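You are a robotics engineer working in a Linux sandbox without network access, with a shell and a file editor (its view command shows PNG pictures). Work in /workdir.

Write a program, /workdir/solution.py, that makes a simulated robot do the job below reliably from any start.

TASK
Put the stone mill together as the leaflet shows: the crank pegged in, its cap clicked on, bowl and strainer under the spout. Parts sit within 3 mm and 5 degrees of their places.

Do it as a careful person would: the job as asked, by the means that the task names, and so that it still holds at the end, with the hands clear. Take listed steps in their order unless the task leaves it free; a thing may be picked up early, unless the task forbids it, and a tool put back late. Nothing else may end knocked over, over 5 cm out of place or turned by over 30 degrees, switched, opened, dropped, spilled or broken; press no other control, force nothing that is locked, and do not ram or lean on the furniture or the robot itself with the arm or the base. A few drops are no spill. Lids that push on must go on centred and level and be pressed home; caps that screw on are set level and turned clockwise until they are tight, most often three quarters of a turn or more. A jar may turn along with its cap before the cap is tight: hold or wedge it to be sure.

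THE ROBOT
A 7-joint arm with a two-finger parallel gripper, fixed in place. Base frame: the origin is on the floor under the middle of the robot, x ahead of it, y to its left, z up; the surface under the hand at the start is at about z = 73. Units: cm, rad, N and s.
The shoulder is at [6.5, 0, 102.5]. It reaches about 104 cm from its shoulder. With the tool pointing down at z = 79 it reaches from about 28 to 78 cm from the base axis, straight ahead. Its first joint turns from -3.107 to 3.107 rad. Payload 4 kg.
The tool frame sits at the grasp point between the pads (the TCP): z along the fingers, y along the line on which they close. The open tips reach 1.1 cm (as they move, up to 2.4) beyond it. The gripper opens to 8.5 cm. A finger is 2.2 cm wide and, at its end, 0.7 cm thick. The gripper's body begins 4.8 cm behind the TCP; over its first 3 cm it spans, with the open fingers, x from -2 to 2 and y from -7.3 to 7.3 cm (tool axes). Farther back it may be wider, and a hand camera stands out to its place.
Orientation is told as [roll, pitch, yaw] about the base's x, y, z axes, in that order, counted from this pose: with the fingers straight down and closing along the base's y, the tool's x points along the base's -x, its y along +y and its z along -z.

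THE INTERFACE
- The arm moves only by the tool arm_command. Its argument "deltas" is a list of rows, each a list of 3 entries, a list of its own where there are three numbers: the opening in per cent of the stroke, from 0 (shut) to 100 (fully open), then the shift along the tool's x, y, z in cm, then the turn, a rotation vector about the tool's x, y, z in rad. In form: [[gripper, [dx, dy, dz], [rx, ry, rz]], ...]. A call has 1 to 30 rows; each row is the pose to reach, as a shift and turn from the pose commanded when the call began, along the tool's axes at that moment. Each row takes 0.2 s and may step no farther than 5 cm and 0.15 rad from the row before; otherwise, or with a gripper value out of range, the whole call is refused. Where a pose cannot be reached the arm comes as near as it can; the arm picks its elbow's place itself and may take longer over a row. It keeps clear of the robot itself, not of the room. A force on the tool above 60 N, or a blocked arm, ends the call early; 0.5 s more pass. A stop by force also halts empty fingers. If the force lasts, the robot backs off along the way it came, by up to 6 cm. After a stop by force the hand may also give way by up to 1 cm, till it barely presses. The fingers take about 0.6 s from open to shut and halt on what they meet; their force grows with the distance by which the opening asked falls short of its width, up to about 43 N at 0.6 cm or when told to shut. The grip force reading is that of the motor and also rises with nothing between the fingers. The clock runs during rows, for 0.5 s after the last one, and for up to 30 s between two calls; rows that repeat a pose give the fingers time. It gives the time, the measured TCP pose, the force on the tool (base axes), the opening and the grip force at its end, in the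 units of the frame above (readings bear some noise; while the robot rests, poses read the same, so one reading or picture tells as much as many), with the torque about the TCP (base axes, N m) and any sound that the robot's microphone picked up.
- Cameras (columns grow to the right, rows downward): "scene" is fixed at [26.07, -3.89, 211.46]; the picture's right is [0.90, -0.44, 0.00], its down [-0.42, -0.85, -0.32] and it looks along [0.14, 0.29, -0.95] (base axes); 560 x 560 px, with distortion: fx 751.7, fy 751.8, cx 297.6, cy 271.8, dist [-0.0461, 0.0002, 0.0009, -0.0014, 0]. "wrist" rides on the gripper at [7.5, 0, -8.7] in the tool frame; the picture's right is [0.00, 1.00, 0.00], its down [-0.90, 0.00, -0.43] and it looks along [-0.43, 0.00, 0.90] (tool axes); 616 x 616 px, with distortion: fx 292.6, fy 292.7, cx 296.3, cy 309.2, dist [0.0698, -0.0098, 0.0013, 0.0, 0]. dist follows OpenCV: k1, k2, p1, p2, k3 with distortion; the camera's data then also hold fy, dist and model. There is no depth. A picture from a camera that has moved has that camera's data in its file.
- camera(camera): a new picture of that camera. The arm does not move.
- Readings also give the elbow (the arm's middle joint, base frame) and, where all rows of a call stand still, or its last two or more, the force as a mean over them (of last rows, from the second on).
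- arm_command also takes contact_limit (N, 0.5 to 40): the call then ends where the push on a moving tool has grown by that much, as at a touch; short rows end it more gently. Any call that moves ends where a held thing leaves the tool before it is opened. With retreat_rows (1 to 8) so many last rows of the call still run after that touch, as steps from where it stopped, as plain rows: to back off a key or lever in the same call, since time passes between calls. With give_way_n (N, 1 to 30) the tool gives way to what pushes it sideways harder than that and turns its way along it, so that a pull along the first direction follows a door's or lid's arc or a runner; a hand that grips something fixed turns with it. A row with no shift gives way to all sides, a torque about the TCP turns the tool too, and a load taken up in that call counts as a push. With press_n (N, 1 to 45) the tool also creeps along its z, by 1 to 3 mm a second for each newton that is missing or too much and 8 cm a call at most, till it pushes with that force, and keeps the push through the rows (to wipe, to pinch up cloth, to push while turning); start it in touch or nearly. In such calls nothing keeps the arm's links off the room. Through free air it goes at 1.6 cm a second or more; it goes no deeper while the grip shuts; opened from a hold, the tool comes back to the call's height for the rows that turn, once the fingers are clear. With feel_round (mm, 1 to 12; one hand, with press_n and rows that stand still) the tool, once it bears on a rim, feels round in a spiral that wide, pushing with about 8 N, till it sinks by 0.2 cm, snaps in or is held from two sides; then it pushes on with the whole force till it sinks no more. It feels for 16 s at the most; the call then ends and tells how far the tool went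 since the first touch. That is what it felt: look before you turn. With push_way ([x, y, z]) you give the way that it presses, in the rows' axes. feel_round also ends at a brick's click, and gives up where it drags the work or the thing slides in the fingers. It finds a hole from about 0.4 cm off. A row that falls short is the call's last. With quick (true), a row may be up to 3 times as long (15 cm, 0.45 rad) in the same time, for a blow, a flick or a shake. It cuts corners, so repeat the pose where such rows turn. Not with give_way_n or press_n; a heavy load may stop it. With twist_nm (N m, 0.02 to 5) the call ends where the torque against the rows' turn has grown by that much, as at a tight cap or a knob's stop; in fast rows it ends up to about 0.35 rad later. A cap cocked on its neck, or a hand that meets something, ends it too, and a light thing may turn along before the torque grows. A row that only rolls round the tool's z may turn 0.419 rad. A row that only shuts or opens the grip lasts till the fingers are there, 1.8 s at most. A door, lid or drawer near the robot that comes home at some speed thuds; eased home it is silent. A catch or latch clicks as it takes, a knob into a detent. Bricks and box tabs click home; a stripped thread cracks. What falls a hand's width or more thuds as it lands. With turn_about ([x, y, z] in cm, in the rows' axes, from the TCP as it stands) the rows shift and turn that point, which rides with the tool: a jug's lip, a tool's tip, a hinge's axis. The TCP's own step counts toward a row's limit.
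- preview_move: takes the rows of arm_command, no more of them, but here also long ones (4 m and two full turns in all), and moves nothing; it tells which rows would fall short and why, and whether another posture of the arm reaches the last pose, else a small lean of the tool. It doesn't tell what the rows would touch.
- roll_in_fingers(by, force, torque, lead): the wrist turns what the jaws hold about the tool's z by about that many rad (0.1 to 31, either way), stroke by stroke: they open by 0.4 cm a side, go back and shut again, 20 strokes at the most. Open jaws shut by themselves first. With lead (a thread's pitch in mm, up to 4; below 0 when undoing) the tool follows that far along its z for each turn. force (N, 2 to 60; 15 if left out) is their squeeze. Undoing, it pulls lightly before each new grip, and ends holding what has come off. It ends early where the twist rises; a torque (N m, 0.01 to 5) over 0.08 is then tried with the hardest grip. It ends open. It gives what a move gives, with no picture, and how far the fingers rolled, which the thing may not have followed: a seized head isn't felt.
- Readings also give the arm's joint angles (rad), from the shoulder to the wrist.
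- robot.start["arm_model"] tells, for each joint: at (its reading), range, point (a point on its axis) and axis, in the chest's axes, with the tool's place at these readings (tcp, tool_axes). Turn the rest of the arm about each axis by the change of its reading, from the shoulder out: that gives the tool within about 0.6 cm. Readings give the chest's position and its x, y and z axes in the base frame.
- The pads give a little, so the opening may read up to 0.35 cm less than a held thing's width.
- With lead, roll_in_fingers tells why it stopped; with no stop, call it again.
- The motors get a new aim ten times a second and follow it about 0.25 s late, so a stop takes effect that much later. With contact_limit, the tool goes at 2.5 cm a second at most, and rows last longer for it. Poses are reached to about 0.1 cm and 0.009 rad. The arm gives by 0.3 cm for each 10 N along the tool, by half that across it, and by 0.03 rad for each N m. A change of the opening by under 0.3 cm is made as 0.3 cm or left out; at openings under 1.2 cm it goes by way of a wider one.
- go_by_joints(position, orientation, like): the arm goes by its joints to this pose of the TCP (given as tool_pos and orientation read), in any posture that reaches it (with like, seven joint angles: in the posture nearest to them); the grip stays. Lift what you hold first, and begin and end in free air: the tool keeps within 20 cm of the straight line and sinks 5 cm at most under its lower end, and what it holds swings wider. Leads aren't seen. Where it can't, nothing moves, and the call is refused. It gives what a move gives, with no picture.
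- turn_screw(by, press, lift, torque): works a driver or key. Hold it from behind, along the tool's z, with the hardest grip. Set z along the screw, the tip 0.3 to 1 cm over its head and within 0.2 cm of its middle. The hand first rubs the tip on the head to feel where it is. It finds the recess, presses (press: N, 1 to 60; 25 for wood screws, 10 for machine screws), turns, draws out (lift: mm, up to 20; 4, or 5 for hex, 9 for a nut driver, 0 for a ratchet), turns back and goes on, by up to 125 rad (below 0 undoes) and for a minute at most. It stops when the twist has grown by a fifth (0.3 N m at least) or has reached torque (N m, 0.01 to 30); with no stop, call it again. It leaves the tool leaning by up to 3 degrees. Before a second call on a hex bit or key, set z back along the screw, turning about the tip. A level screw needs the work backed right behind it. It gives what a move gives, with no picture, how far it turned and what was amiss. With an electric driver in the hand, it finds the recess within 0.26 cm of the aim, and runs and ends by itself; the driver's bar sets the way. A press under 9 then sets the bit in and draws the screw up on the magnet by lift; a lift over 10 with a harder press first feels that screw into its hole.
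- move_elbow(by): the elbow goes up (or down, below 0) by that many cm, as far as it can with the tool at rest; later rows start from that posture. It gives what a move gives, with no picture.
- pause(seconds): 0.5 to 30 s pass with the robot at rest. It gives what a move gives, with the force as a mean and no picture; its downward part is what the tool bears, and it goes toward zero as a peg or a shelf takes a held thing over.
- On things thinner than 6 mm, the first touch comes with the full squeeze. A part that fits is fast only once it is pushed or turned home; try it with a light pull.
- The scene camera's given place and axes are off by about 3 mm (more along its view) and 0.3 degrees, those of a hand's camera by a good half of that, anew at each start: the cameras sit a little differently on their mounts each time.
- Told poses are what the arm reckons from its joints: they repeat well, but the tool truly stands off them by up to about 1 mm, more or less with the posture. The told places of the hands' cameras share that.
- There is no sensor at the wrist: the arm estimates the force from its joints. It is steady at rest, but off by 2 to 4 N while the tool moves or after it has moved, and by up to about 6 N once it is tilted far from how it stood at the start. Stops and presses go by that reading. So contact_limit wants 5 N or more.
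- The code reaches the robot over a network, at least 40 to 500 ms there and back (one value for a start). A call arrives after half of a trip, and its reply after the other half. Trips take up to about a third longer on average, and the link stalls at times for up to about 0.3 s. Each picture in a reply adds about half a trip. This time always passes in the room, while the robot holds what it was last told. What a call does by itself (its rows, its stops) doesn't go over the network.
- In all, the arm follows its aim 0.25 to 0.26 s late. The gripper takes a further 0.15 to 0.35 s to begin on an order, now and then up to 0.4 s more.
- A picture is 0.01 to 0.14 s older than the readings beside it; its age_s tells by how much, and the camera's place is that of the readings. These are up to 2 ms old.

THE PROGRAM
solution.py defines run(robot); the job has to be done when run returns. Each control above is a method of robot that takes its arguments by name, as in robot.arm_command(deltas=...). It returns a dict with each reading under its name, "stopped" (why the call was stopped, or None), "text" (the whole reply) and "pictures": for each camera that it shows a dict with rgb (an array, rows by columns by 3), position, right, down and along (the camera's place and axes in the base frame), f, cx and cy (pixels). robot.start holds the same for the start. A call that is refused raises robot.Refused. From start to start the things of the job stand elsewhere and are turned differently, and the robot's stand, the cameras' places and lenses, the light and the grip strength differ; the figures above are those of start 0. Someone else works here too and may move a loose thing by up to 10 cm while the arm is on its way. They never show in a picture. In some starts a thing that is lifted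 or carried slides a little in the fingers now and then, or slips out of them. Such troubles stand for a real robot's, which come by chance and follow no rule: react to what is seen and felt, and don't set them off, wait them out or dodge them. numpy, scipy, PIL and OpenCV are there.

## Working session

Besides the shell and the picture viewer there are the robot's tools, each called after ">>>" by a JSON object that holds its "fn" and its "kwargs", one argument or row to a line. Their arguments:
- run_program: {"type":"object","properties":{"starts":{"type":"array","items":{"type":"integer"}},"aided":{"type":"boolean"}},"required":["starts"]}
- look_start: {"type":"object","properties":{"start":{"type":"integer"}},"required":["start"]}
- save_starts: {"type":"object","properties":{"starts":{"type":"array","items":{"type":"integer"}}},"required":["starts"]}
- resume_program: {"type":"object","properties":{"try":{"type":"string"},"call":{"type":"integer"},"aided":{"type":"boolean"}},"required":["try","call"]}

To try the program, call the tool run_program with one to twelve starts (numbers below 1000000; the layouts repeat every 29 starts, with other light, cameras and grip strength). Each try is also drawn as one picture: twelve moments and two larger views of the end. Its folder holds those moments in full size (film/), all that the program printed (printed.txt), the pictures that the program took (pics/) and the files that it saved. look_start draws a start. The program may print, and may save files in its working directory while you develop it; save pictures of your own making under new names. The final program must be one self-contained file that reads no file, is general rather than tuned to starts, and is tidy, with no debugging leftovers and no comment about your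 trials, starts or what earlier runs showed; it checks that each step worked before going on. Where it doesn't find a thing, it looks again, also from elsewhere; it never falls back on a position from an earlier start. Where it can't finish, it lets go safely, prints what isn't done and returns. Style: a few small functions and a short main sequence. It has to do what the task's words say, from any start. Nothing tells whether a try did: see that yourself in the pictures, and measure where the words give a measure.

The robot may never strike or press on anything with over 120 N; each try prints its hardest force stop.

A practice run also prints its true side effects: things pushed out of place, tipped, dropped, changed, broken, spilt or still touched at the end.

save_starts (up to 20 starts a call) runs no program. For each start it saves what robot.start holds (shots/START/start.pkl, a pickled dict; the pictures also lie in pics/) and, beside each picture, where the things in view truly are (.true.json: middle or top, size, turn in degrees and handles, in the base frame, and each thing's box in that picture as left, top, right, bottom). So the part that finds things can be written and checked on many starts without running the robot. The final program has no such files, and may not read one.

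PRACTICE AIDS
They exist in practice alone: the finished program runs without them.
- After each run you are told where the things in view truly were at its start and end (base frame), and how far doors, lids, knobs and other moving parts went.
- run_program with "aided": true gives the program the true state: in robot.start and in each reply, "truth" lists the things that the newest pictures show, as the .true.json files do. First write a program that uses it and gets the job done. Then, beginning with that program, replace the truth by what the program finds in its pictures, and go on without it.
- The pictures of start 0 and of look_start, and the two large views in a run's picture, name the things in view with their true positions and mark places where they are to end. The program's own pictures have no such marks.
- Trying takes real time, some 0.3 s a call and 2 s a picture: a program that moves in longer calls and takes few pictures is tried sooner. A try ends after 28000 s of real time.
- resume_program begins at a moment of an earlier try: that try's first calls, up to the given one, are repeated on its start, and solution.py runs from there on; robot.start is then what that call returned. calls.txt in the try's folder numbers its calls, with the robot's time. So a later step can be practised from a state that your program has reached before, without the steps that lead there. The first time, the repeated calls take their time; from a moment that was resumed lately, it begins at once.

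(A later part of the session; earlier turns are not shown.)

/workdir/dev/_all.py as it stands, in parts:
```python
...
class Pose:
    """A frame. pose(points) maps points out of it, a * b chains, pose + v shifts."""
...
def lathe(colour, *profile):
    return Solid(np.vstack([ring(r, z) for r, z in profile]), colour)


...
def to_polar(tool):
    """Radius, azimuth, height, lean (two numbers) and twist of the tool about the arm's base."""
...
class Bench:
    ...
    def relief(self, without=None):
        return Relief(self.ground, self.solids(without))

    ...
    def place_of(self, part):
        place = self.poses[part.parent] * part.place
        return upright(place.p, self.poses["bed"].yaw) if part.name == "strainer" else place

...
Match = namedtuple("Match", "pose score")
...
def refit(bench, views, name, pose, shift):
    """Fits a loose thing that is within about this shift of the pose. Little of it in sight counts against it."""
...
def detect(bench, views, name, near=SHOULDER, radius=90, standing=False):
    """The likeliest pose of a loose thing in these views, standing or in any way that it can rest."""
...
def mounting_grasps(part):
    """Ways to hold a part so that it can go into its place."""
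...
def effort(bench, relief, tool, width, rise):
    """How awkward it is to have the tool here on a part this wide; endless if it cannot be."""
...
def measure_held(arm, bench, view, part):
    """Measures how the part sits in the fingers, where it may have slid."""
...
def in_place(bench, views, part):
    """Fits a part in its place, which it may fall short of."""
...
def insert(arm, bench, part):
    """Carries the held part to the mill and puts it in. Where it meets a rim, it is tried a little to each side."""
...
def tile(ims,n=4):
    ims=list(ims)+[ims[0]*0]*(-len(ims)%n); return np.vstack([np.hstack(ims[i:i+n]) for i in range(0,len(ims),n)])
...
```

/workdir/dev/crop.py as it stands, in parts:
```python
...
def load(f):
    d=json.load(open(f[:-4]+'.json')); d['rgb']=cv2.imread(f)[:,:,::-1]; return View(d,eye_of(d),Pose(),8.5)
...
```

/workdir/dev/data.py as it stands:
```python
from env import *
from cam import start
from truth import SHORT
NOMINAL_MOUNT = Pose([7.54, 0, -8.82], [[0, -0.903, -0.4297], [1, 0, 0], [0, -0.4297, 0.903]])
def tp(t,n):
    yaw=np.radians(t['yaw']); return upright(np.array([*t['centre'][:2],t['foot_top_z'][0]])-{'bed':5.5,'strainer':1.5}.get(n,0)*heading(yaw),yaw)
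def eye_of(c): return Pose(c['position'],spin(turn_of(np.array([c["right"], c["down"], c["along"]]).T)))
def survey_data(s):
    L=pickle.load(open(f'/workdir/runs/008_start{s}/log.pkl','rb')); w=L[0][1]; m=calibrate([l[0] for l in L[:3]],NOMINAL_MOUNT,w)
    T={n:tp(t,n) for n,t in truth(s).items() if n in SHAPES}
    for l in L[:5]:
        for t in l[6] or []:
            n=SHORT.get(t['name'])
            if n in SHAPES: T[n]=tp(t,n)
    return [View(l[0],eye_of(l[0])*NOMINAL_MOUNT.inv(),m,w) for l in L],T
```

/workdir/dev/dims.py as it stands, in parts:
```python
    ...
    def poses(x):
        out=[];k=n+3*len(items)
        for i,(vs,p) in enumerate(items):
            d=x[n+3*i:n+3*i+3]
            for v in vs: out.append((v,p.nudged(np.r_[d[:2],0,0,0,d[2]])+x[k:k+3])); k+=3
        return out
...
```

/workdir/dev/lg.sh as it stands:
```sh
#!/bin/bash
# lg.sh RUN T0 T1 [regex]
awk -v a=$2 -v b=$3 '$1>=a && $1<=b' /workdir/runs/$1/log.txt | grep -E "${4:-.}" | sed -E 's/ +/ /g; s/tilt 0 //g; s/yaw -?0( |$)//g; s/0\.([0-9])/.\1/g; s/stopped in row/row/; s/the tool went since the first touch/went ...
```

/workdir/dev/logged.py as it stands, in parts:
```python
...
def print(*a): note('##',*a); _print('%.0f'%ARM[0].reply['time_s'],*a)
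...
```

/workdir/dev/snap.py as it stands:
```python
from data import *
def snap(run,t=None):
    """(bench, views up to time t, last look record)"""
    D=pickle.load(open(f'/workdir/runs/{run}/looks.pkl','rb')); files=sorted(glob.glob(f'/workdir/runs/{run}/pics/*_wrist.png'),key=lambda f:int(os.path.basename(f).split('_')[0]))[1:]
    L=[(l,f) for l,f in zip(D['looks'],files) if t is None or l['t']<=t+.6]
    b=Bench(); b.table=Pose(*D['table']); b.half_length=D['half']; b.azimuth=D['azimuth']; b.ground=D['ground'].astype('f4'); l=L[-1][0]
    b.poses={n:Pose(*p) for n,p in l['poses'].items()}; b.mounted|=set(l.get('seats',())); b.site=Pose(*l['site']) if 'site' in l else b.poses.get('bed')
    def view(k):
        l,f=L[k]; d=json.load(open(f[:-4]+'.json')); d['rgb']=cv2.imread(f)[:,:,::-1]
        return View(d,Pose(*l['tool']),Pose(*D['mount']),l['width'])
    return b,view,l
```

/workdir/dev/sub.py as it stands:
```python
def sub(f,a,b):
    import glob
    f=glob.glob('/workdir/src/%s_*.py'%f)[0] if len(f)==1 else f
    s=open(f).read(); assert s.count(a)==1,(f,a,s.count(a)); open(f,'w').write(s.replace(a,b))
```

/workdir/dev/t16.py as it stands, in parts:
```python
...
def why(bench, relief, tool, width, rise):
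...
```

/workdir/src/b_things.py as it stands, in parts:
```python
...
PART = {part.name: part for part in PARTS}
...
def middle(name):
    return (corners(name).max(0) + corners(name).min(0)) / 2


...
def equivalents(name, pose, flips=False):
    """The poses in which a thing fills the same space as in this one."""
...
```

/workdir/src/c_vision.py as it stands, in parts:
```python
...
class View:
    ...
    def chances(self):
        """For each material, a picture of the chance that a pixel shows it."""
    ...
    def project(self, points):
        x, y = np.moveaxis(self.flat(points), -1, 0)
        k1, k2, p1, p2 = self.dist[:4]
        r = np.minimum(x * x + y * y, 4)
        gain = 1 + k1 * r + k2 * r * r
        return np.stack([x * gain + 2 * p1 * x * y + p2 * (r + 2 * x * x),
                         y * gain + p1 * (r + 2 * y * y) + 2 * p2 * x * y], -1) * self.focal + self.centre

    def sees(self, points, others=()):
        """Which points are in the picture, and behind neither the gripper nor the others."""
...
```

View /workdir/runs/026_start47/film.png

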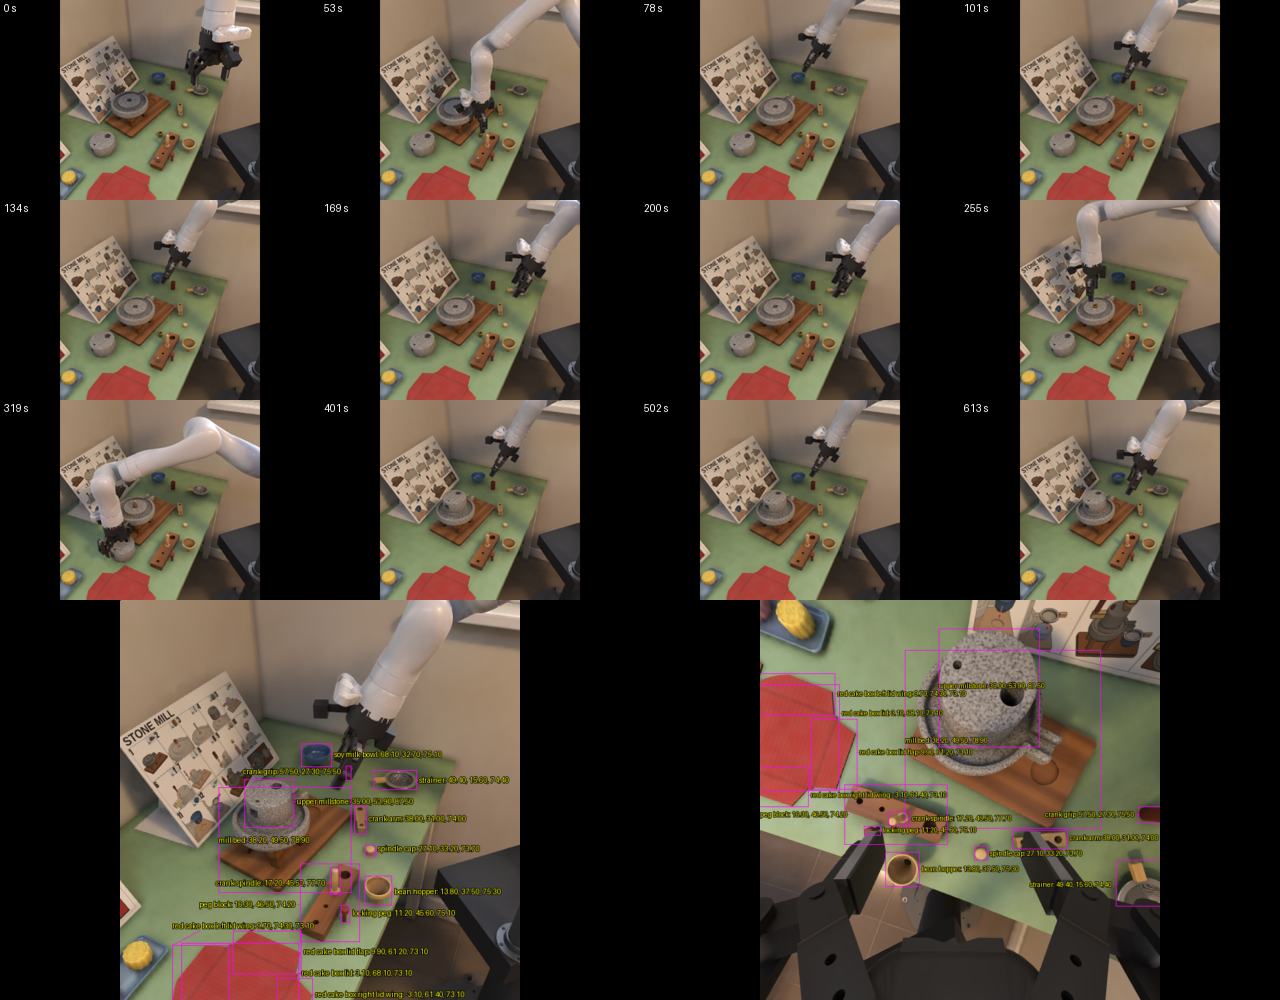

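```bash
cd /workdir; W=220 dev/lg.sh 026_start49 95 290; echo;  W=220 dev/lg.sh 026_start50 90 330; echo; W=220 dev/lg.sh 026_start51 90 200
```

```text
 99 took pin w 1.00 short .02
 106 held pin s.31 slid [-.58 .03 -.09] [ 0. .5 -0. ] misfit [4.32 .6 .01] err [-.21 -.61 .06] tilt 0
 106 mill bed s.87 err [.1 0. .07] | bed s.87 err [ .11 -.01 .05] | bush s.55 err [ .14 -.02 .05] tilt 0
 110 held pin s.21 slid [ .32 -.02 .17] [.1 3.7 0. ] misfit [2.5 .48 .06] err [ .02 -.33 -.16] tilt 0
 110 mill bed s.86 err [ .12 -.03 .07] | bush s.37 err [ .15 -.04 .07] tilt 0
 113 held pin s.30 slid [ .17 -.01 1.12] [0. .7 0. ] misfit [1.54 .11 .01] err [ .01 -.3 -1.29] tilt 4
 113 mill bed s.83 err [ .12 -.01 .04] | bush s.63 err [ .14 -.07 .04] tilt 0
 116 held pin s.30 slid [-.31 0. .05] [ -0. -1.1 -0. ] misfit [2.78 .79 .18] err [-.21 -.58 -1.31] tilt 5
 116 mill bed s.86 err [ .12 -.02 .05] | bush s.70 err [ .15 -.04 .05] tilt 0
 124 ! ['row 16: contact'] F [-.3 .6 1.2] z 9.6 w .96
 127 held pin s.25 slid [.09 .01 .05] [-.1 .5 -0. ] misfit [.85 .31 .02] err [-.02 -.3 -1.3 ] tilt 6
 127 pushed pin False left .89 F [-1.6 -.6 11.7]
 130 held pin s.27 slid [-.02 -.01 .01] [ 0. -.7 0. ] misfit [2.75 .06 .01] err [ 0. -.35 -1.3 ] tilt 5
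 130 mill bed s.87 err [ .13 -0. .06] | bush s.80 err [ .15 -.04 .06] tilt 0
 139 ! ['row 17: contact'] F [-.5 .7 .8] z 9.6 w .96
 141 held pin s.27 slid [ .03 -.01 .02] [-0. .2 0. ] misfit [.78 .13 .01] err [ .07 -.23 -1.35] tilt 4
 141 pushed pin False left .80 F [-.5 -.7 11.3]
 144 held pin s.28 slid [-.06 0. .02] [-.1 -1.7 -0. ] misfit [2.67 .37 .03] err [-.04 -.38 -1.37] tilt 4
 144 mill bed s.87 err [ .13 -.03 .05] | bush s.93 err [ .16 -.06 .05] tilt 0
 152 ! ['row 17: contact'] F [-.4 .4 1.2] z 9.6 w .96
 154 held pin s.32 slid [ .06 -0. .03] [-0. .3 -0. ] misfit [.75 .49 .02] err [ .12 -.19 -1.4 ] tilt 4
 154 pushed pin False left .76 F [-.7 -1. 1.8]
 157 held pin s.28 slid [-.1 .01 .01] [-0. -2.3 -0. ] misfit [2.87 .14 .05] err [ .03 -.3 -1.39] tilt 3
 157 mill bed s.88 err [ .13 -.01 .05] | bush s.89 err [ .16 -.04 .04] tilt 0
 160 held pin s.25 slid [-.02 -0. .01] [-0. -.7 -0. ] misfit [2.66 .04 .01] err [ .04 -.25 -1.4 ] tilt 5
 160 mill bed s.89 err [ .14 -.01 .06] | bush s.92 err [ .16 -.03 .06] tilt 0
 168 ! ['row 19: contact'] F [-.5 .8 -.2] z 9.6 w .96
 170 held pin s.30 slid [-.61 .02 .12] [ -0. -16.8 -0. ] misfit [.53 1.12 .29] err [-.32 -.76 -1.71] tilt 3
 170 pushed pin False left .65 F [-1.4 -.8 11.7]
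 174 held pin s.23 slid [.08 .02 .04] [-.1 .5 -0. ] misfit [2.64 1.46 .3 ] err [-.33 -.71 -1.7 ] tilt 2
 174 mill bed s.88 err [ .15 -.02 .06] | bush s.55 err [ .17 -.05 .05] tilt 0
 176 held pin s.22 slid [ 0. 0. -0.] [-0. .1 -0. ] misfit [2.7 .01 0. ] err [ .04 -.25 -1.85] tilt 19
 176 mill bed s.83 err [ .14 -0. .09] | bush s.00 err [ .16 -.03 .08] tilt 0
 185 held pin s.31 slid [-.05 -.01 -.02] [ 0. -.2 0. ] misfit [.27 .12 .01] err [-.03 -.32 -1.84] tilt 19
 185 pushed pin True left .27 F [-.7 -.6 7.1]
 192 in_place pin .17 misfit [-.08 .19 .01] err [ .85 -3.62 .32] tilt 90 bed s.91 err [ .16 -.01 .1 ] | bush s.71 err [.18 0. .1 ] tilt 0
 192 ## pin: it is not in its place
 207 detect pin (39.08 25.47 75.67 yaw 114.9 tilt 9.0) .24 err [ .34 -25.31 -9.63] tilt 90
 207 in_place pin .27 misfit [-.09 .18 0. ] err [ .76 -3.54 .29] tilt 90 bed s.92 err [ .17 -.02 .08] | bush s.80 err [ .2 -.01 .08] tilt 0
 235 detect pin (49.72 63.27 73.00 yaw .0 tilt .1) .33 err [ 1.01 14.47 -1.1 ] tilt 90
 235 in_place pin .19 misfit [-.15 .18 0. ] err [ .73 -3.53 .21] tilt 90 bed s.83 err [ .17 -.03 .07] | bush s.85 err [ .21 -0. .07] tilt 0
 272 in_place bush .79 misfit [-.17 .11 0. ] err [ .21 .04 -.09] bed s.92 err [ .16 -.05 .08] 
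 272 reviewed; to do ['pin', 'stone', 'crank'] set()
 272 plan pin 1.52 lean 20 target None q [ .93 .09 -.05 2.07 .02 .54 -.01]
 283 hover pin (49.86 63.21 73.01 yaw -172.4 tilt .0) .01 moved .16 err [ 1.16 14.41 -1.09] tilt 90
 283 ## pin: it is not where it was

 90 took pin w .99 short .04
 96 held pin s.50 slid [-.04 0. -.61] [ .1 3.1 -0. ] misfit [4.89 .23 .05] err [.16 .23 .68] tilt 0
 96 mill bed s.89 err [-.03 .15 .03] | bed s.89 err [-.03 .14 .02] | bush s.89 err [.02 .16 .03] tilt 0
 100 held pin s.44 slid [-.08 0. -.6 ] [-.1 1.9 0. ] misfit [3.37 .07 .04] err [.12 .18 1.2 ] tilt 3
 100 mill bed s.81 err [-.01 .14 .01] | bush s.89 err [.03 .12 .02] tilt 1
 102 held pin s.48 slid [.02 .01 .05] [-.1 -.6 0. ] misfit [3.31 .1 0. ] err [.09 .19 1.23] tilt 5
 102 mill bed s.81 err [-.04 .15 .03] | bush s.98 err [-0. .13 .05] tilt 1
 105 held pin s.46 slid [-.08 .01 -.56] [-.1 .5 0. ] misfit [2.54 .05 0. ] err [.09 .06 1.79] tilt 0
 105 mill bed s.77 err [-.02 .13 .02] | bush s.74 err [.01 .09 .04] tilt 0
 111 ! ['row 11: contact'] F [-1.7 .4 .7] z 88.4 w .99
 113 held pin s.37 slid [.09 .01 .2 ] [ -.1 -16.1 -0. ] misfit [1.59 .55 .28] err [.04 .12 1.55] tilt 1
 113 pushed pin False left 1.70 F [-2.7 -1.3 11.4]
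 116 held pin s.34 slid [-.05 .01 -.53] [-.1 .3 -0. ] misfit [3.06 .65 .28] err [.07 .04 2.11] tilt 0
 116 mill bed s.78 err [-.02 .15 .02] | bush s.45 err [-.01 .1 .03] tilt 0
 120 held pin s.37 slid [-.29 .05 .44] [ 0. 16. -0.] misfit [2.24 .34 .27] err [-.14 -.23 1.59] tilt 1
 120 mill bed s.82 err [-.03 .16 .04] | bush s.00 err [-.01 .01 .06] tilt 0
 122 held pin s.41 slid [.07 .02 .06] [ 0. .1 -0. ] misfit [2.85 .31 .02] err [.1 .07 1.61] tilt 9
 122 mill bed s.81 err [-.03 .16 .02] | bush s.35 err [ .11 .14 -.16] tilt 4
 128 ! ['row 13: contact'] F [1.7 .8 .4] z 88.4 w .96
 131 held pin s.33 slid [-.53 -.02 -.04] [-.1 .1 0. ] misfit [1.6 .69 .01] err [-.38 -.37 1.64] tilt 1
 131 pushed pin False left 1.52 F [ .8 -1.2 11.1]
 133 held pin s.43 slid [.07 0. .81] [-.1 17.8 0. ] misfit [1.92 .12 .31] err [-.27 -.27 .85] tilt 0
 133 mill bed s.79 err [-.03 .15 .01] | bush s.54 err [.07 .15 .03] tilt 0
 135 held pin s.50 slid [-.07 -0. -.18] [-.1 -7.5 0. ] misfit [2.5 .56 .19] err [-.21 -.28 .99] tilt 12
 135 mill bed s.81 err [-.04 .14 .01] | bush s.00 err [-.05 .03 -.17] tilt 10
 138 ! ['out of reach, approached as far as the arm can: row 1 (row 1: joint 4 at its end (1 is at the shoulder); short by .2 cm and .07 rad)'] F [-1.1 -4.4 -1.8] z 89.9 w .99
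 140 ! ['out of reach, approached as far as the arm can: row 4 (row 4: joint 4 at its end (1 is at the shoulder); short by .3 cm and .01 rad)'] F [ 2.5 -3. 2.4] z 89.9 w .99
 142 held pin s.44 slid [-.09 -.01 -.06] [-0. -1. 0.] misfit [2.36 .58 .16] err [-.26 -.25 1.06] tilt 17
 142 pushed pin False left 2.46 F [ 1. -3.1 1.6]
 144 ! ['out of reach, approached as far as the arm can: row 1 (row 1: joint 4 at its end (1 is at the shoulder); short by .3 cm and .05 rad)'] F [ 2.8 -2.8 9.1] z 89.6 w .99
 144 held pin s.50 slid [.02 0. .03] [ 0. -.1 -0. ] misfit [2.27 .49 .15] err [-.21 -.3 1.08] tilt 16
 144 mill bed s.79 err [-.05 .13 .03] | bush s.00 err [-.06 .02 -.05] tilt 8
 147 ! ['out of reach, approached as far as the arm can: row 1 (row 1: joint 4 at its end (1 is at the shoulder); short by .2 cm and .05 rad)'] F [ 1.8 -2.9 3.8] z 89.4 w .99
 149 ! ['out of reach, approached as far as the arm can: row 4 (row 4: joint 4 at its end (1 is at the shoulder); short by .3 cm and .01 rad)'] F [ 2.8 -1. 7.1] z 89.0 w .96
 151 held pin s.43 slid [ .02 -0. -.48] [-0. .2 0. ] misfit [1.53 .18 .14] err [-.2 -.26 1.56] tilt 10
 151 pushed pin False left 1.19 F [ .6 -2.8 12. ]
 153 ! ['out of reach, approached as far as the arm can: row 1 (row 1: joint 4 at its end (1 is at the shoulder); short by .3 cm and .01 rad)'] F [ 3.6 -.7 6.4] z 88.3 w .96
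 153 held pin s.44 slid [ .02 -0. .03] [ 0. .4 -0. ] misfit [1.49 .19 .14] err [-.2 -.21 1.52] tilt 10
 153 mill bed s.71 err [-.06 .14 .01] | bush s.00 err [-.06 .03 -.07] tilt 8
 156 held pin s.50 slid [.03 .01 .03] [-.1 .1 0. ] misfit [1.77 .28 .16] err [-.16 -.31 1.47] tilt 9
 156 mill bed s.76 err [-.04 .12 .01] | bush s.00 err [-.04 .02 -.08] tilt 7
 158 held pin s.50 slid [.11 .01 .12] [-0. -.3 -0. ] misfit [2.41 .61 .18] err [-.07 -.15 1.3 ] tilt 11
 158 mill bed s.79 err [-.04 .14 .01] | bush s.00 err [-.04 .04 -.08] tilt 8
 161 ! ['out of reach, approached as far as the arm can: row 1 (row 1: joint 4 at its end (1 is at the shoulder); short by .1 cm and .05 rad)'] F [ 4.8 -3.2 0. ] z 9.0 w .99
 164 ! ['out of reach, approached as far as the arm can: row 6 (row 6: joint 4 at its end (1 is at the shoulder); short by .4 cm and .01 rad)', 'row 7: contact'] F [ .7 -1.2 -.5] z 89.9 w .99
 166 held pin s.44 slid [-0. -0. .14] [-.1 8.7 0. ] misfit [2.46 1.17 .32] err [-.06 -.09 1.18] tilt 16
 166 pushed pin False left 2.63 F [ .8 -3.4 1.9]
 168 ! ['out of reach, approached as far as the arm can: row 2 (row 2: joint 4 at its end (1 is at the shoulder); short by .6 cm and .08 rad)'] F [ 2.7 -.6 8. ] z 89.5 w .96
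 168 held pin s.40 slid [0. .01 .03] [-0. -.4 0. ] misfit [2.36 1.11 .3 ] err [-.07 -.02 1.19] tilt 15
 168 mill bed s.72 err [-.05 .15 .03] | bush s.00 err [-.06 .04 -.05] tilt 8
 172 ! ['out of reach, approached as far as the arm can: row 1 (row 1: joint 4 at its end (1 is at the shoulder); short by .1 cm and .07 rad)'] F [ 4.2 -.7 2.9] z 89.2 w .96
 174 ! ['out of reach, approached as far as the arm can: row 3 (row 3: joint 4 at its end (1 is at the shoulder); short by .3 cm and .03 rad)'] F [ 4.2 -.5 .5] z 88.7 w .96
 176 held pin s.42 slid [-.49 -.03 -0. ] [-.1 .1 .1] misfit [1.27 .14 .29] err [-.48 -.47 1.22] tilt 8
 176 pushed pin False left 1.41 F [ 3.8 -.5 11.7]
 178 ! ['out of reach, approached as far as the arm can: row 1 (row 1: joint 4 at its end (1 is at the shoulder); short by .4 cm and .05 rad)'] F [ 5.4 -2. 1.7] z 88.3 w .96
 178 held pin s.57 slid [-.03 -.05 .14] [-0. 8.5 .1] misfit [1.25 .36 .43] err [-.44 -.46 1.1 ] tilt 7
 178 mill bed s.74 err [-.05 .11 .02] | bush s.00 err [-.05 0. -.07] tilt 6
 180 held pin s.56 slid [-.14 -.02 -.37] [-0. -9.1 .1] misfit [1.46 .37 .31] err [-.46 -.41 1.39] tilt 12
 180 mill bed s.76 err [-.05 .15 .04] | bush s.00 err [-.05 .04 -.04] tilt 9
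 183 held pin s.49 slid [-.01 -.02 .07] [ .1 -.7 0. ] misfit [1.92 1.05 .32] err [-.3 -.21 1.27] tilt 14
 183 mill bed s.73 err [ .02 .11 -0. ] | bush s.00 err [-.13 .02 -.09] tilt 10
 186 held pin s.48 slid [-.03 -0. .05] [ .1 8.9 -0. ] misfit [2.43 1.7 .5 ] err [-.25 -.15 1.18] tilt 15
 186 mill bed s.16 err [-.18 -.19 -0. ] yaw 1 | bush s.00 err [-.33 -.38 -.19] tilt 10
 190 ! ['out of reach, approached as far as the arm can: row 1 (row 1: joint 4 at its end (1 is at the shoulder); short by .1 cm and .07 rad)'] F [ .9 -3.8 .3] z 89.3 w .99
 191 ! ['out of reach, approached as far as the arm can: row 3 (row 3: joint 4 at its end (1 is at the shoulder); short by .4 cm and .05 rad)'] F [ 4.8 -1.3 1.9] z 89.3 w .99
 194 held pin s.48 slid [-.25 .03 -.11] [-0. -1.6 -.1] misfit [1.54 1.02 .44] err [-.39 -.4 1.35] tilt 12
 194 pushed pin False left 1.99 F [-.3 -3.4 11.4]
 196 ! ['out of reach, approached as far as the arm can: row 1 (row 1: joint 4 at its end (1 is at the shoulder); short by .3 cm and .07 rad)'] F [ 1. -2.7 9.6] z 88.2 w .96
 196 ## pin: it does not go in
 204 ! ['out of reach, approached as far as the arm can: row 1'] F [-.3 -1.1 4.1] z 77.1 w .96
 204 elbow [ .58 1.34 .83 .67 -.39 1.61 1.06] [ .48 1.28 .42 .67 -.01 1.57 .91] [ .01 .01 -.02]
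 204 held pin s.02 slid [0. 0. 0.] [0. 0. 0.] misfit [-8.91 4.1 .01] err [.12 .04 1.61] tilt 37
 209 ! ['row 13: contact'] F [.2 .8 .7] z 75.7 w .96
 223 ! ['out of reach, approached as far as the arm can: row 1'] F [-.4 .8 .8] z 98.7 w 8.48
 223 elbow [ .64 .13 .67 2.05 -.19 .56 .19] [ .64 .13 .67 2.05 -.19 .56 .19] [ .01 0. -.01]
 228 detect pin (63.07 6.86 73.48 yaw 72.7 tilt 89.9) .29 err [ .13 .29 -.02] tilt 90
 228 in_place pin .00 misfit [0. 0. 0.] err [-1.1 39.51 12.15] tilt 90 bed s.56 err [-.04 .09 .04] yaw 1 | bush s.00 err [-.1 .01 .05] tilt 0
 251 detect pin (48.54 19.16 73.01 yaw .0 tilt .0) .33 err [-15.26 1.56 1.71] tilt 90
 251 in_place pin .22 misfit [.03 .19 0. ] err [-1.13 39.68 12.07] tilt 90 bed s.67 err [-.01 .21 -.08] yaw 1 | bush s.81 err [ .06 .18 -.06] tilt 0
 281 in_place bush .45 misfit [.4 .35 .01] err [-.08 .02 .25] bed s.31 err [-.18 -.17 -.15] yaw 2
 281 reviewed; to do ['bush', 'pin', 'stone'] set()
 281 plan bush .01 lean 0 target None q [ 1.12 .3 .36 1.82 -.23 .61 .2 ]
 287 hover bush (53.89 48.35 83.62 yaw 49.8 tilt 1.0) .80 moved .28 err [.08 .23 .22] tilt 0
 292 took bush w 2.01 short .05
 305 detect bed (53.90 48.31 73.08 yaw -69.8 tilt .3) .86 err [-0. .21 .05] 
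 310 held bush s.71 slid [0. 0. 0.] [0. 0. 0.] misfit [3.3 .21 .02] err [.11 .22 .19] tilt 1
 310 mill bed s.18 err [-.18 -.17 -.15] yaw 2 | bed s.87 err [-0. .21 .06] | bed s.90 err [-.04 .19 .06] | bed s.88 err [-.04 .21 .06] 
 312 held bush s.78 slid [-.03 0. .04] [-.1 .2 -0. ] misfit [1.88 .01 0. ] err [.08 .13 .17] tilt 1
 312 mill bed s.86 err [-.04 .2 .06] 
 319 held bush s.81 slid [-.01 0. .03] [-0. .7 -0. ] misfit [.07 .1 .01] err [.04 .19 .15] tilt 0
 319 pushed bush True left .09 F [-1.2 -1.4 6.4]
 324 in_place bush .90 misfit [-.03 .03 0. ] err [.05 .13 .06] bed s.93 err [-.04 .18 .06] 
 324 ## pin: the fingers cannot get at it

 96 took pin w 1.01 short .02
 103 held pin s.45 slid [-.1 -.01 -.61] [-.1 .9 0. ] misfit [4.71 .23 .01] err [-.3 -.16 .63] tilt 0
 103 mill bed s.81 err [-.11 -.05 -.01] | bed s.82 err [-.11 -.06 -.02] | bush s.71 err [-.17 -.12 -.01] tilt 0
 106 held pin s.31 slid [-.06 .02 .93] [-0. .1 -0. ] misfit [1.81 .1 0. ] err [-.26 -.32 -.3 ] tilt 1
 106 mill bed s.82 err [-.1 -.06 -0. ] | bush s.96 err [-.13 -.09 0. ] tilt 0
 110 held pin s.30 slid [ .03 0. -.01] [ 0. .7 -0. ] misfit [2.69 .04 .01] err [-.23 -.28 -.3 ] tilt 1
 110 mill bed s.82 err [-.07 -.06 .01] | bush s.96 err [-.11 -.1 .02] tilt 0
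 118 held pin s.28 slid [-0. 0. -0.] [ 0. -.1 -0. ] misfit [-.28 .22 .01] err [-.26 -.24 -.27] tilt 2
 118 pushed pin True left -.29 F [.3 1.2 .9]
 125 in_place pin .30 misfit [.28 .03 0. ] err [-.11 -.09 .29] bed s.81 err [-.12 -.08 -0. ] | bush s.96 err [-.14 -.12 .01] tilt 0
 125 ## pin: it is not in its place
 140 detect pin (6.09 42.16 84.82 yaw 14.1 tilt 9.1) .26 err [ 6.53 -7.12 -.78] tilt 0
 140 in_place pin .49 misfit [.1 .08 .01] err [-.2 -.14 .08] bed s.90 err [-.1 -.07 -.03] | bush s.75 err [-.14 -.12 -.02] tilt 0
 170 detect pin (61.21 58.68 73.00 yaw .0 tilt .1) .31 err [ 9.71 1.17 -1.4 ] tilt 0
 170 in_place pin .45 misfit [.05 .06 .01] err [-.19 -.14 .01] bed s.82 err [-.12 -.07 -.05] | bush s.83 err [-.15 -.12 -.04] tilt 0
 198 in_place bush .44 misfit [-.02 .04 0. ] err [-.13 -.08 -.04] bed s.92 err [-.11 -.05 -.04] 
 198 reviewed; to do ['pin', 'stone', 'crank'] set()
 198 ## pin: the fingers cannot get at it
```

```bash
cd /workdir/dev; cat > /tmp/e1.py <<'EOF'
import sys; sys.path.insert(0,'/workdir/dev')
from sub import sub
sub('b','''lathe("gleam", (0.4, -0.01), (0.4, 0)), lathe("gleam", (0.4, 4.4), (0.4, 4.41))''','''lathe("grey", (0.4, -0.01), (0.4, 0)), lathe("grey", (0.4, 4.4), (0.4, 4.41))''')
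sub('c','''        chances["steel"] = chances["gleam"] = chances["grey"] + chances["blue"] * (bright > 5)
''','''        chances["steel"] = chances["grey"] = chances["grey"] + chances["blue"] * (bright > 5.1)
''')
EOF
python3 /tmp/e1.py; cd ../runs; for r in 01[0-9]_* 02[0-9]_*; do f=$r/log.txt; [ -f $f ] || f=$r/printed.txt; echo "$r $(tail -1 $r/calls.txt | cut -c1-30) | $(grep -hE 'left the tool' $f | cut -c1-6 | tr '\n' ' ') | $(grep -h '##' $f | grep -v 'put together' | head -3 | cut -c1-45 | tr -s ' ' | tr '\n' ';')"; done | grep -v "^02[34]"; ls 026_start44 026_start44/pics | head -30; cat 026_start44/calls.txt | head -20
```

```text
010_start13 211 350.5 s camera |  | 
010_start16 182 318.9 s camera |  | 
010_start8 60 117.2 s camera |    lif    sta  | 
011_start30 2 8.1 s camera |  | 
011_start39 2 8.9 s camera |  | 
011_start41 2 8.1 s camera |  | 
012_start30 140 309.9 s arm_command |  |  97 ## pin: it is not where it was; 120 ## pin: it is not where it was; 144 ## pin: it is not where it was;
013_start30 359 882.8 s arm_command |   154   |  154 ## stone: it slipped out of the fingers; 223 ## stone: the fingers met something; 344 ## stone: it does not go in;
014_start31 4 11.6 s camera |  |  11 ## Stopped, as it found no way there; n;
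014_start32 392 979.7 s arm_command |  |  164 ## stone: the arm was stopped on its wa; 269 ## crank: the mill has been moved; 345 ## crank: the mill has been moved;
015_start32 64 163.9 s arm_command |  | 
016_start32 73 186.7 s arm_command |  | 
017_start31 503 1066.6 s arm_command |   463    723    845    878   |  463 ## strainer: it slipped out of the fing; 586 ## strainer: the mill has been moved; 678 ## strainer: the mill has been moved;
017_start34 367 790.3 s arm_command |  |  196 ## crank: the mill has been moved; 260 ## crank: the mill has been moved; 324 ## crank: the mill has been moved;
017_start38 347 776.0 s arm_command |  |  47 ## bush: it is not where it was; 144 ## stone: the fingers cannot get at it; 321 ## crank: it does not go in;
018_start31 280 568.9 s camera |    69   |  69 ## bush: it slipped out of the fingers; 220 ## crank: it is not where it was;
018_start34 403 819.8 s camera |  |  258 ## crank: it does not go in; 465 ## peg: it does not go in;
018_start38 265 516.5 s camera |  |  128 ## stone: the fingers cannot get at it;
019_start58 494 1057.3 s arm_command |  |  384 ## cap: it is not in its place; 537 ## cap: it is not in its place; 585 ## cap: it is not where it was;
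019_start62 721 1606.4 s arm_command |  1075   1385   |  302 ## crank: it does not go in; 456 ## crank: it does not go in; 608 ## crank: it does not go in;
019_start64 399 805.8 s arm_command |   553   |  412 ## cap: it is not in its place; 462 ## cap: it is not in its place; 483 ## cap: it is not where it was;
019_start65 455 937.3 s arm_command |   519   |  519 ## cap: it slipped out of the fingers; 558 ## cap: the fingers cannot get at it; 602 ## cap: the fingers cannot get at it;
019_start66 334 708.0 s camera |   644   |  644 ## strainer: it slipped out of the fing;
019_start68 279 498.1 s camera |  | 
020_start68 131 247.6 s move_elbow |  | 
021_start58 269 508.3 s camera |  | 
021_start62 495 1248.0 s arm_command |  |  383 ## cap: it is not in its place; 422 ## cap: the fingers cannot get at it; 507 ## cap: the fingers cannot get at it;
021_start64 1079 1861.2 s arm_command |  |  313 ## peg: it does not go in; 442 ## peg: it does not go in; 573 ## peg: it does not go in;
022_start40 2 2.8 s arm_command |  |  3 ## Stopped, as the arm was stopped on i;
022_start62 291 565.0 s camera |  |  480 ## strainer: it is not where it was;
022_start64 292 536.6 s camera |  | 
022_start65 281 543.0 s camera |  | 
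025_start40 278 553.4 s camera |  | 
025_start42 263 542.4 s camera |  | 
025_start43 277 531.3 s camera |  | 
025_start44 187 439.6 s arm_command |  |  223 ## stone: the fingers cannot get at it; 258 ## stone: the fingers cannot get at it; 293 ## stone: the fingers cannot get at it;
025_start45 265 492.0 s camera |  | 
025_start46 312 688.9 s camera |  |  590 ## strainer: it is not where it was;
025_start47 305 910.5 s camera |  |  143 ## pin: the fingers cannot get at it; 219 ## pin: the fingers cannot get at it; 296 ## pin: the fingers cannot get at it;
025_start48 283 541.7 s camera |  | 
026_start44 59 169.6 s camera |    66   |  66 ## bush: it slipped out of the fingers; 169 ## Stopped, as the bush was not found a;
026_start47 349 613.3 s camera |  |  57 ## bush: the fingers met something; 90 ## bush: the fingers met something; 123 ## bush: the fingers met something;
026_start49 333 1007.1 s arm_command |  |  192 ## pin: it is not in its place; 283 ## pin: it is not where it was; 376 ## pin: it is not where it was;
026_start50 416 948.3 s camera |  |  196 ## pin: it does not go in; 324 ## pin: the fingers cannot get at it; 402 ## pin: it is not where it was;
026_start51 322 1002.2 s arm_command |  |  125 ## pin: it is not in its place; 198 ## pin: the fingers cannot get at it; 326 ## pin: the fingers cannot get at it;
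026_start52 314 635.3 s camera |  | 
026_start53 318 592.3 s camera |   163   |  163 ## stone: it slipped out of the fingers;
026_start54 283 515.4 s camera |  | 
026_start44:
calls.txt
dbg0.png
film
film.png
log.txt
looks.pkl
pics
printed.txt
solution.py
trace.txt

026_start44/pics:
000_scene.json
000_scene.png
000_wrist.json
000_wrist.png
005_wrist.json
005_wrist.png
007_wrist.json
007_wrist.png
010_wrist.json
010_wrist.png
013_wrist.json
013_wrist.png
015_wrist.json
015_wrist.png
018_wrist.json
018_wrist.png
032_wrist.json
1 3.8 s arm_command
2 9.2 s go_by_joints
3 10.9 s arm_command
4 11.3 s camera
5 13.5 s arm_command
6 13.8 s camera
7 17.8 s arm_command
8 18.1 s camera
9 23.5 s arm_command
10 23.8 s camera
11 27.9 s arm_command
12 28.4 s camera
13 54.8 s arm_command
14 55.2 s camera
15 57.5 s arm_command
16 59.4 s arm_command
17 60.7 s arm_command
18 62.0 s arm_command
19 64.0 s arm_command
20 65.9 s arm_command
```

```bash
cd /workdir/dev; cat > t18.py <<'EOF'
from t16 import *
b,view,l=snap('026_start47',351)
part=PART['crank']; relief=b.relief(without='crank')
print(b.poses['crank'], b.place_of(part), to_polar(b.place_of(part))[:2])
for g in mounting_grasps(part):
    tool=b.place_of(part)*g
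    print('take',[round(effort(b,relief,p*g,part.width,1),2) for p in equivalents('crank',b.poses['crank'],True)], 'place',to_polar(tool), effort(b,relief,tool,part.width,0), why(b,relief,tool,part.width,0))
h=relief.heights
im=cv2.applyColorMap(np.clip((h-73)*9,0,255).astype('u1'),cv2.COLORMAP_TURBO)[150:650,300:720][::-1,::-1]
cv2.imwrite('/workdir/pics/h.png',cv2.resize(im,None,fx=1.5,fy=1.5,interpolation=0))
EOF
python3 t18.py
```

```text
(38.25 30.95 73.02 yaw 160.6 tilt 0.0) (31.04 59.24 87.02 yaw -52.7 tilt 1.1) [64.31  1.17]
take [inf, inf] place [65.46  1.2  89.6  -0.02  0.01 -2.12] 0.4840963992664931 ['pads -3.15 links -4.70 rest -7.21', 'wall False False']
take [inf, inf] place [65.62  1.2  89.68 -0.17  0.1  -2.12] 1.1317425027408767 ['pads -3.18 links -5.13 rest -8.13', 'wall False False']
take [inf, inf] place [65.3   1.2  89.69  0.13 -0.08 -2.12] 0.640514966913458 ['pads -3.08 links -4.55 rest -5.61', 'wall False False']
take [inf, inf] place [65.78  1.21 89.69 -0.31  0.2  -2.13] inf ['posture+rise', 'posture', 'pads -3.36 links -5.62 rest -9.75', 'wall False False']
take [inf, inf] place [65.14  1.19 89.72  0.28 -0.17 -2.11] 0.8621573671567699 ['pads -3.01 links -2.92 rest -3.61', 'wall False False']
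take [inf, inf] place [65.93  1.21 89.65 -0.46  0.29 -2.13] inf ['posture+rise', 'posture', 'pads -3.49 links -14.39 rest -11.45', 'wall False False']
take [inf, inf] place [65.    1.19 89.69  0.43 -0.26 -2.11] 1.549689948236184 ['pads -3.00 links -2.06 rest -1.36', 'wall False False']
take [inf, inf] place [65.46  1.2  89.6  -0.02  0.01  1.02] 0.13234959955601766 ['pads -2.88 links -4.70 rest -7.42', 'wall False False']
take [inf, inf] place [65.3   1.2  89.69  0.13 -0.08  1.03] 0.36706991320358945 ['pads -3.01 links -4.55 rest -6.61', 'wall False False']
take [inf, inf] place [65.62  1.2  89.68 -0.17  0.1   1.02] 0.7391526685873451 ['pads -3.08 links -5.13 rest -13.58', 'wall False False']
take [inf, inf] place [65.14  1.19 89.72  0.28 -0.17  1.03] 0.7019003010331442 ['pads -3.01 links -2.92 rest -5.57', 'wall False False']
take [inf, inf] place [65.78  1.21 89.69 -0.31  0.2   1.01] inf ['posture+rise', 'posture', 'pads -3.31 links -5.62 rest -14.23', 'wall False False']
take [inf, inf] place [65.    1.19 89.69  0.43 -0.26  1.03] 1.3506220837480516 ['pads -3.00 links -2.06 rest -4.24', 'wall False False']
take [inf, inf] place [65.93  1.21 89.65 -0.46  0.29  1.01] inf ['posture+rise', 'posture', 'pads -3.53 links -14.39 rest -18.07', 'wall False False']
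```

View /workdir/pics/h.png

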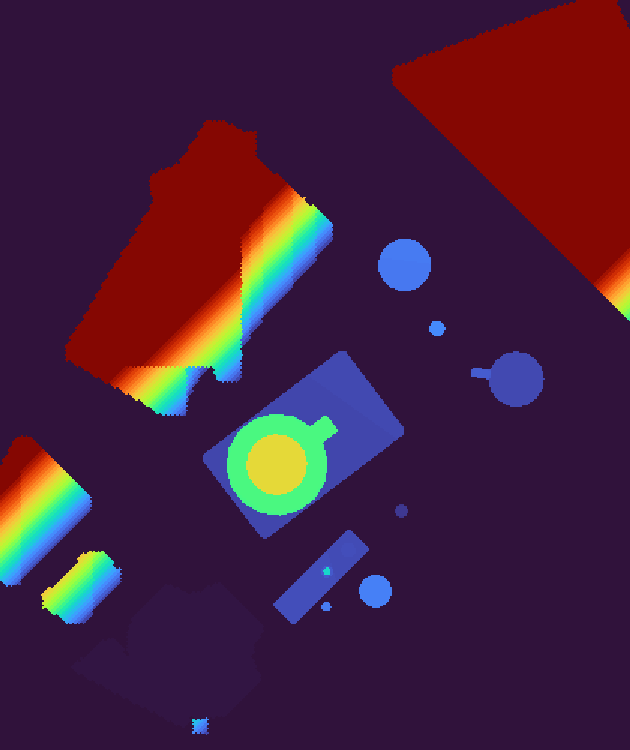

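```bash
cd /workdir/dev; cat > t19.py <<'EOF'
from snap import *
ims=[]
for run,t0,t1,c in (('026_start50',209,260,[63.8,8.6,73.5]),('026_start49',192,240,[39.7,48.8,85.3])):
    D=pickle.load(open(f'/workdir/runs/{run}/looks.pkl','rb'))
    b,view,l=snap(run,t1); ks=[k for k,x in enumerate(D['looks']) if t0<=x['t']<=t1]
    n=0
    for k in ks:
        v=view(k)
        if v.sees(np.array([c]))[0] and n<5:
            n+=1; p=v.project(np.array([c]))[0]; z=4 if run[-1]=='0' else 2.2
            M=np.array([[z,0,130-p[0]*z],[0,z,130-p[1]*z]]); ims.append(cv2.warpAffine(np.clip(v.rgb[:,:,::-1]*1.2,0,255).astype('u1'),M,(260,260),flags=cv2.INTER_CUBIC))
    ims+= [ims[0]*0]*(5-n)
    V=[view(k) for k in ks[:3]]; t=time.time(); m=detect(b,V,'pin',np.array(c),22); print(m,m.pose(middle('pin')),time.time()-t)
cv2.imwrite('/workdir/pics/p.png',tile(ims,5))
EOF
python3 t19.py
```

```text
Match(pose=(53.78 11.55 75.58 yaw -162.8 tilt 90.0), score=0.37261322077819564) [51.73 10.74 75.58] 2.843522310256958
Match(pose=(48.82 39.28 85.00 yaw 42.0 tilt 90.0), score=0.384947164370133) [47.21 37.78 85.  ] 4.248148202896118
```

View /workdir/pics/p.png

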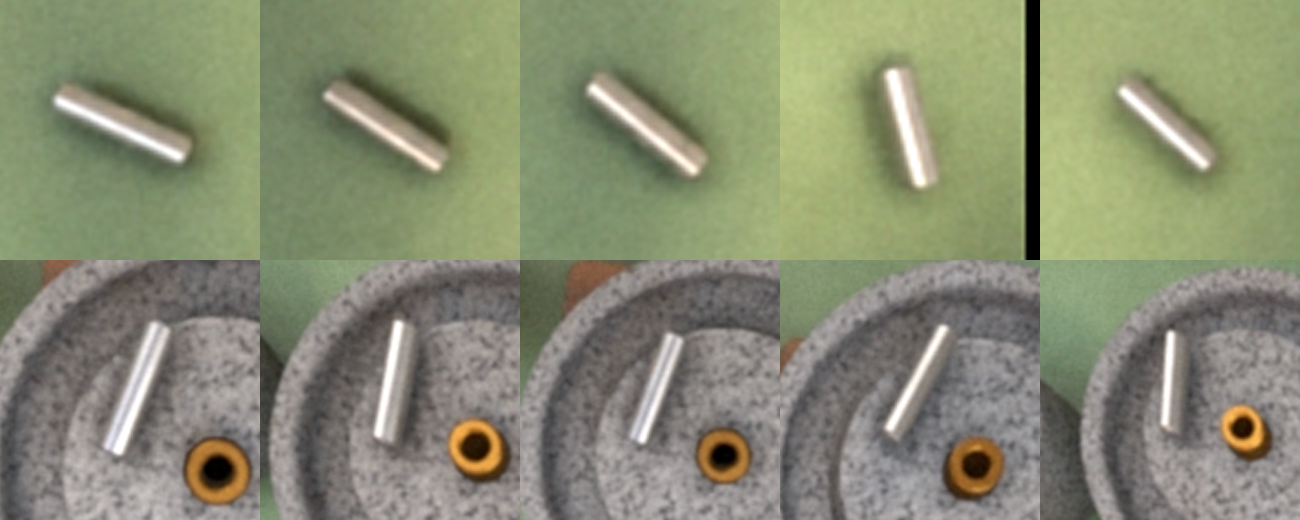

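```bash
cd /workdir/dev; cat > reg.py <<'EOF'
"""reg.py [-p part,part] RUN...: redo hover / held / in_place measurements of recorded runs; compare scores with the logged ones."""
from snap import *
import re as _re, collections
from multiprocessing import Pool
args=sys.argv[1:]; only=None
if args[0]=='-p': only=args[1].split(','); args=args[2:]
def one(run):
    cv2.setNumThreads(1); out=[]
    D=pickle.load(open(f'/workdir/runs/{run}/looks.pkl','rb')); ts=[round(l['t']) for l in D['looks']]; done=set()
    for line in open(f'/workdir/runs/{run}/log.txt'):
        w=line.split()
        if '##' in line and 'put together' not in line: break
        if w[1] not in ('hover','held','in_place') or (only and w[2] not in only): continue
        t=int(w[0]); kind,n=w[1:3]
        ks=[k for k,x in enumerate(ts) if x==t]
        if not ks or (t,kind) in done: continue
        done.add((t,kind)); b,view,l=snap(run,D['looks'][ks[-1]]['t']-.59); v=view(ks[-1]); part=PART[n]
        if kind=='hover': m=refit(b,[v],n,b.poses[n],.5); old=float(line.split(')')[1].split()[0])
        elif kind=='in_place':
            if n in b.mounted: continue
            m=in_place(b,[v],part); old=float(w[3])
        else:
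            class A: held=Pose(*l['held'])
            G=measure_held.__globals__; j=G['judge']; S=[]
            G['judge']=lambda *a,**k: (S.append(j(*a,**k)),S[-1])[1]
            measure_held(A,b,v,part); G['judge']=j; m=Match(b.poses[n],max(s.score for s in S)); old=float(w[3][1:])
        T=l['true']; e=np.nan
        if n in T:
            bias=b.poses['bed'](middle('bed'))-T['bed']['centre'] if kind!='hover' and 'bed' in T else 0
            e=np.linalg.norm(m.pose(middle(n))-T[n]['centre']-bias)
        out.append((kind,n,run[-2:],t,old,m.score,e))
    return out
R=[r for o in Pool(2).map(one,args) for r in o]; G=collections.defaultdict(list)
for r in R: G[r[1],r[0]].append(r)
for (n,k),rs in sorted(G.items()):
    a=np.array([r[4:] for r in rs]); worst=min(rs,key=lambda r:r[5]); we=max(rs,key=lambda r:np.nan_to_num(r[6]))
    print('%-9s %-8s n%3d old %.2f/%.2f new %.2f/%.2f (%s@%d) err %.2f/%.2f (%s@%d)'%(n,k,len(rs),a[:,0].min(),np.median(a[:,0]),a[:,1].min(),np.median(a[:,1]),worst[2],worst[3],np.nanmedian(a[:,2]),np.nanmax(a[:,2]),we[2],we[3]))
EOF
echo "022_start62 022_start64 022_start65 025_start40 025_start42 025_start43 025_start44 025_start45 025_start46 025_start48 026_start52 026_start53 026_start54" > good.txt
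export OMP_NUM_THREADS=1 OPENBLAS_NUM_THREADS=1; time python3 reg.py $(cat good.txt)
```

```text
bowl      held     n 36 old 0.60/0.81 new 0.60/0.81 (64@448) err 0.13/0.26 (62@458)
bowl      hover    n 11 old 0.77/0.98 new 0.77/0.98 (52@560) err 0.11/0.26 (62@446)
bowl      in_place n 11 old 0.86/0.91 new 0.86/0.91 (62@474) err 0.08/0.14 (40@504)
bush      held     n 39 old 0.61/0.82 new 0.61/0.82 (44@89) err 0.08/0.34 (40@77)
bush      hover    n 13 old 0.74/0.84 new 0.75/0.84 (45@55) err 0.16/0.21 (65@48)
bush      in_place n 13 old 0.74/0.85 new 0.74/0.85 (44@96) err 0.23/0.39 (54@78)
cap       held     n 34 old 0.61/0.89 new 0.61/0.89 (54@358) err 0.14/0.23 (62@364)
cap       hover    n 11 old 0.93/1.00 new 0.93/1.00 (46@412) err 0.16/0.20 (43@343)
cap       in_place n 11 old 0.98/1.00 new 0.98/1.00 (64@364) err 0.12/0.24 (45@352)
crank     held     n 36 old 0.30/0.79 new 0.30/0.79 (42@221) err 0.09/0.38 (40@215)
crank     hover    n 11 old 0.82/0.88 new 0.82/0.88 (64@164) err 0.16/0.28 (52@284)
crank     in_place n 11 old 0.79/0.87 new 0.79/0.87 (45@208) err 0.08/0.17 (42@228)
grip      held     n 34 old 0.63/0.84 new 0.63/0.84 (54@329) err 0.14/0.25 (62@315)
grip      hover    n 11 old 0.63/0.76 new 0.63/0.73 (62@297) err 0.16/0.29 (52@403)
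grip      in_place n 11 old 0.85/0.92 new 0.85/0.92 (43@337) err 0.11/0.18 (43@337)
hopper    held     n 35 old 0.42/0.67 new 0.42/0.67 (54@428) err 0.12/0.19 (64@408)
hopper    hover    n 13 old 0.17/0.77 new 0.17/0.78 (52@514) err 0.20/1.16 (52@518)
hopper    in_place n 11 old 0.78/1.00 new 0.78/1.00 (54@434) err 0.10/0.15 (45@409)
peg       held     n 33 old 0.83/0.97 new 0.83/0.97 (43@249) err 0.13/0.23 (62@239)
peg       hover    n 11 old 0.67/0.99 new 0.65/0.99 (54@223) err 0.15/0.19 (42@235)
peg       in_place n 11 old 0.98/1.00 new 0.98/1.00 (46@312) err 0.13/0.18 (52@360)
pin       held     n 56 old 0.08/0.82 new 0.49/0.87 (54@107) err 0.17/0.74 (52@136)
pin       hover    n 13 old 0.57/0.69 new 0.59/0.69 (46@127) err 0.14/0.54 (52@118)
pin       in_place n 13 old 0.40/0.69 new 0.64/0.70 (42@126) err 0.23/0.39 (45@114)
spindle   held     n 38 old 0.61/0.93 new 0.61/0.93 (54@288) err 0.16/0.54 (52@381)
spindle   hover    n 11 old 0.45/0.91 new 0.48/0.91 (52@365) err 0.18/0.62 (52@365)
spindle   in_place n 11 old 0.85/0.88 new 0.85/0.88 (40@294) err 0.17/0.34 (45@274)
stone     held     n 36 old 0.73/0.86 new 0.75/0.86 (45@148) err 0.09/0.18 (52@252)
stone     hover    n 25 old 0.88/0.97 new 0.88/0.97 (43@134) err 0.14/0.31 (52@230)
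stone     in_place n 11 old 0.81/0.87 new 0.81/0.87 (46@216) err 0.06/0.20 (52@274)
strainer  held     n 31 old 0.46/0.84 new 0.46/0.84 (64@508) err 0.11/0.20 (64@504)
strainer  hover    n 11 old 0.00/0.94 new 0.00/0.94 (62@480) err 0.12/10.24 (62@480)
strainer  in_place n  9 old 0.88/0.92 new 0.88/0.92 (43@517) err 0.13/0.20 (54@502)
real	2m35.285s
user	4m35.867s
sys	0m1.691s
```

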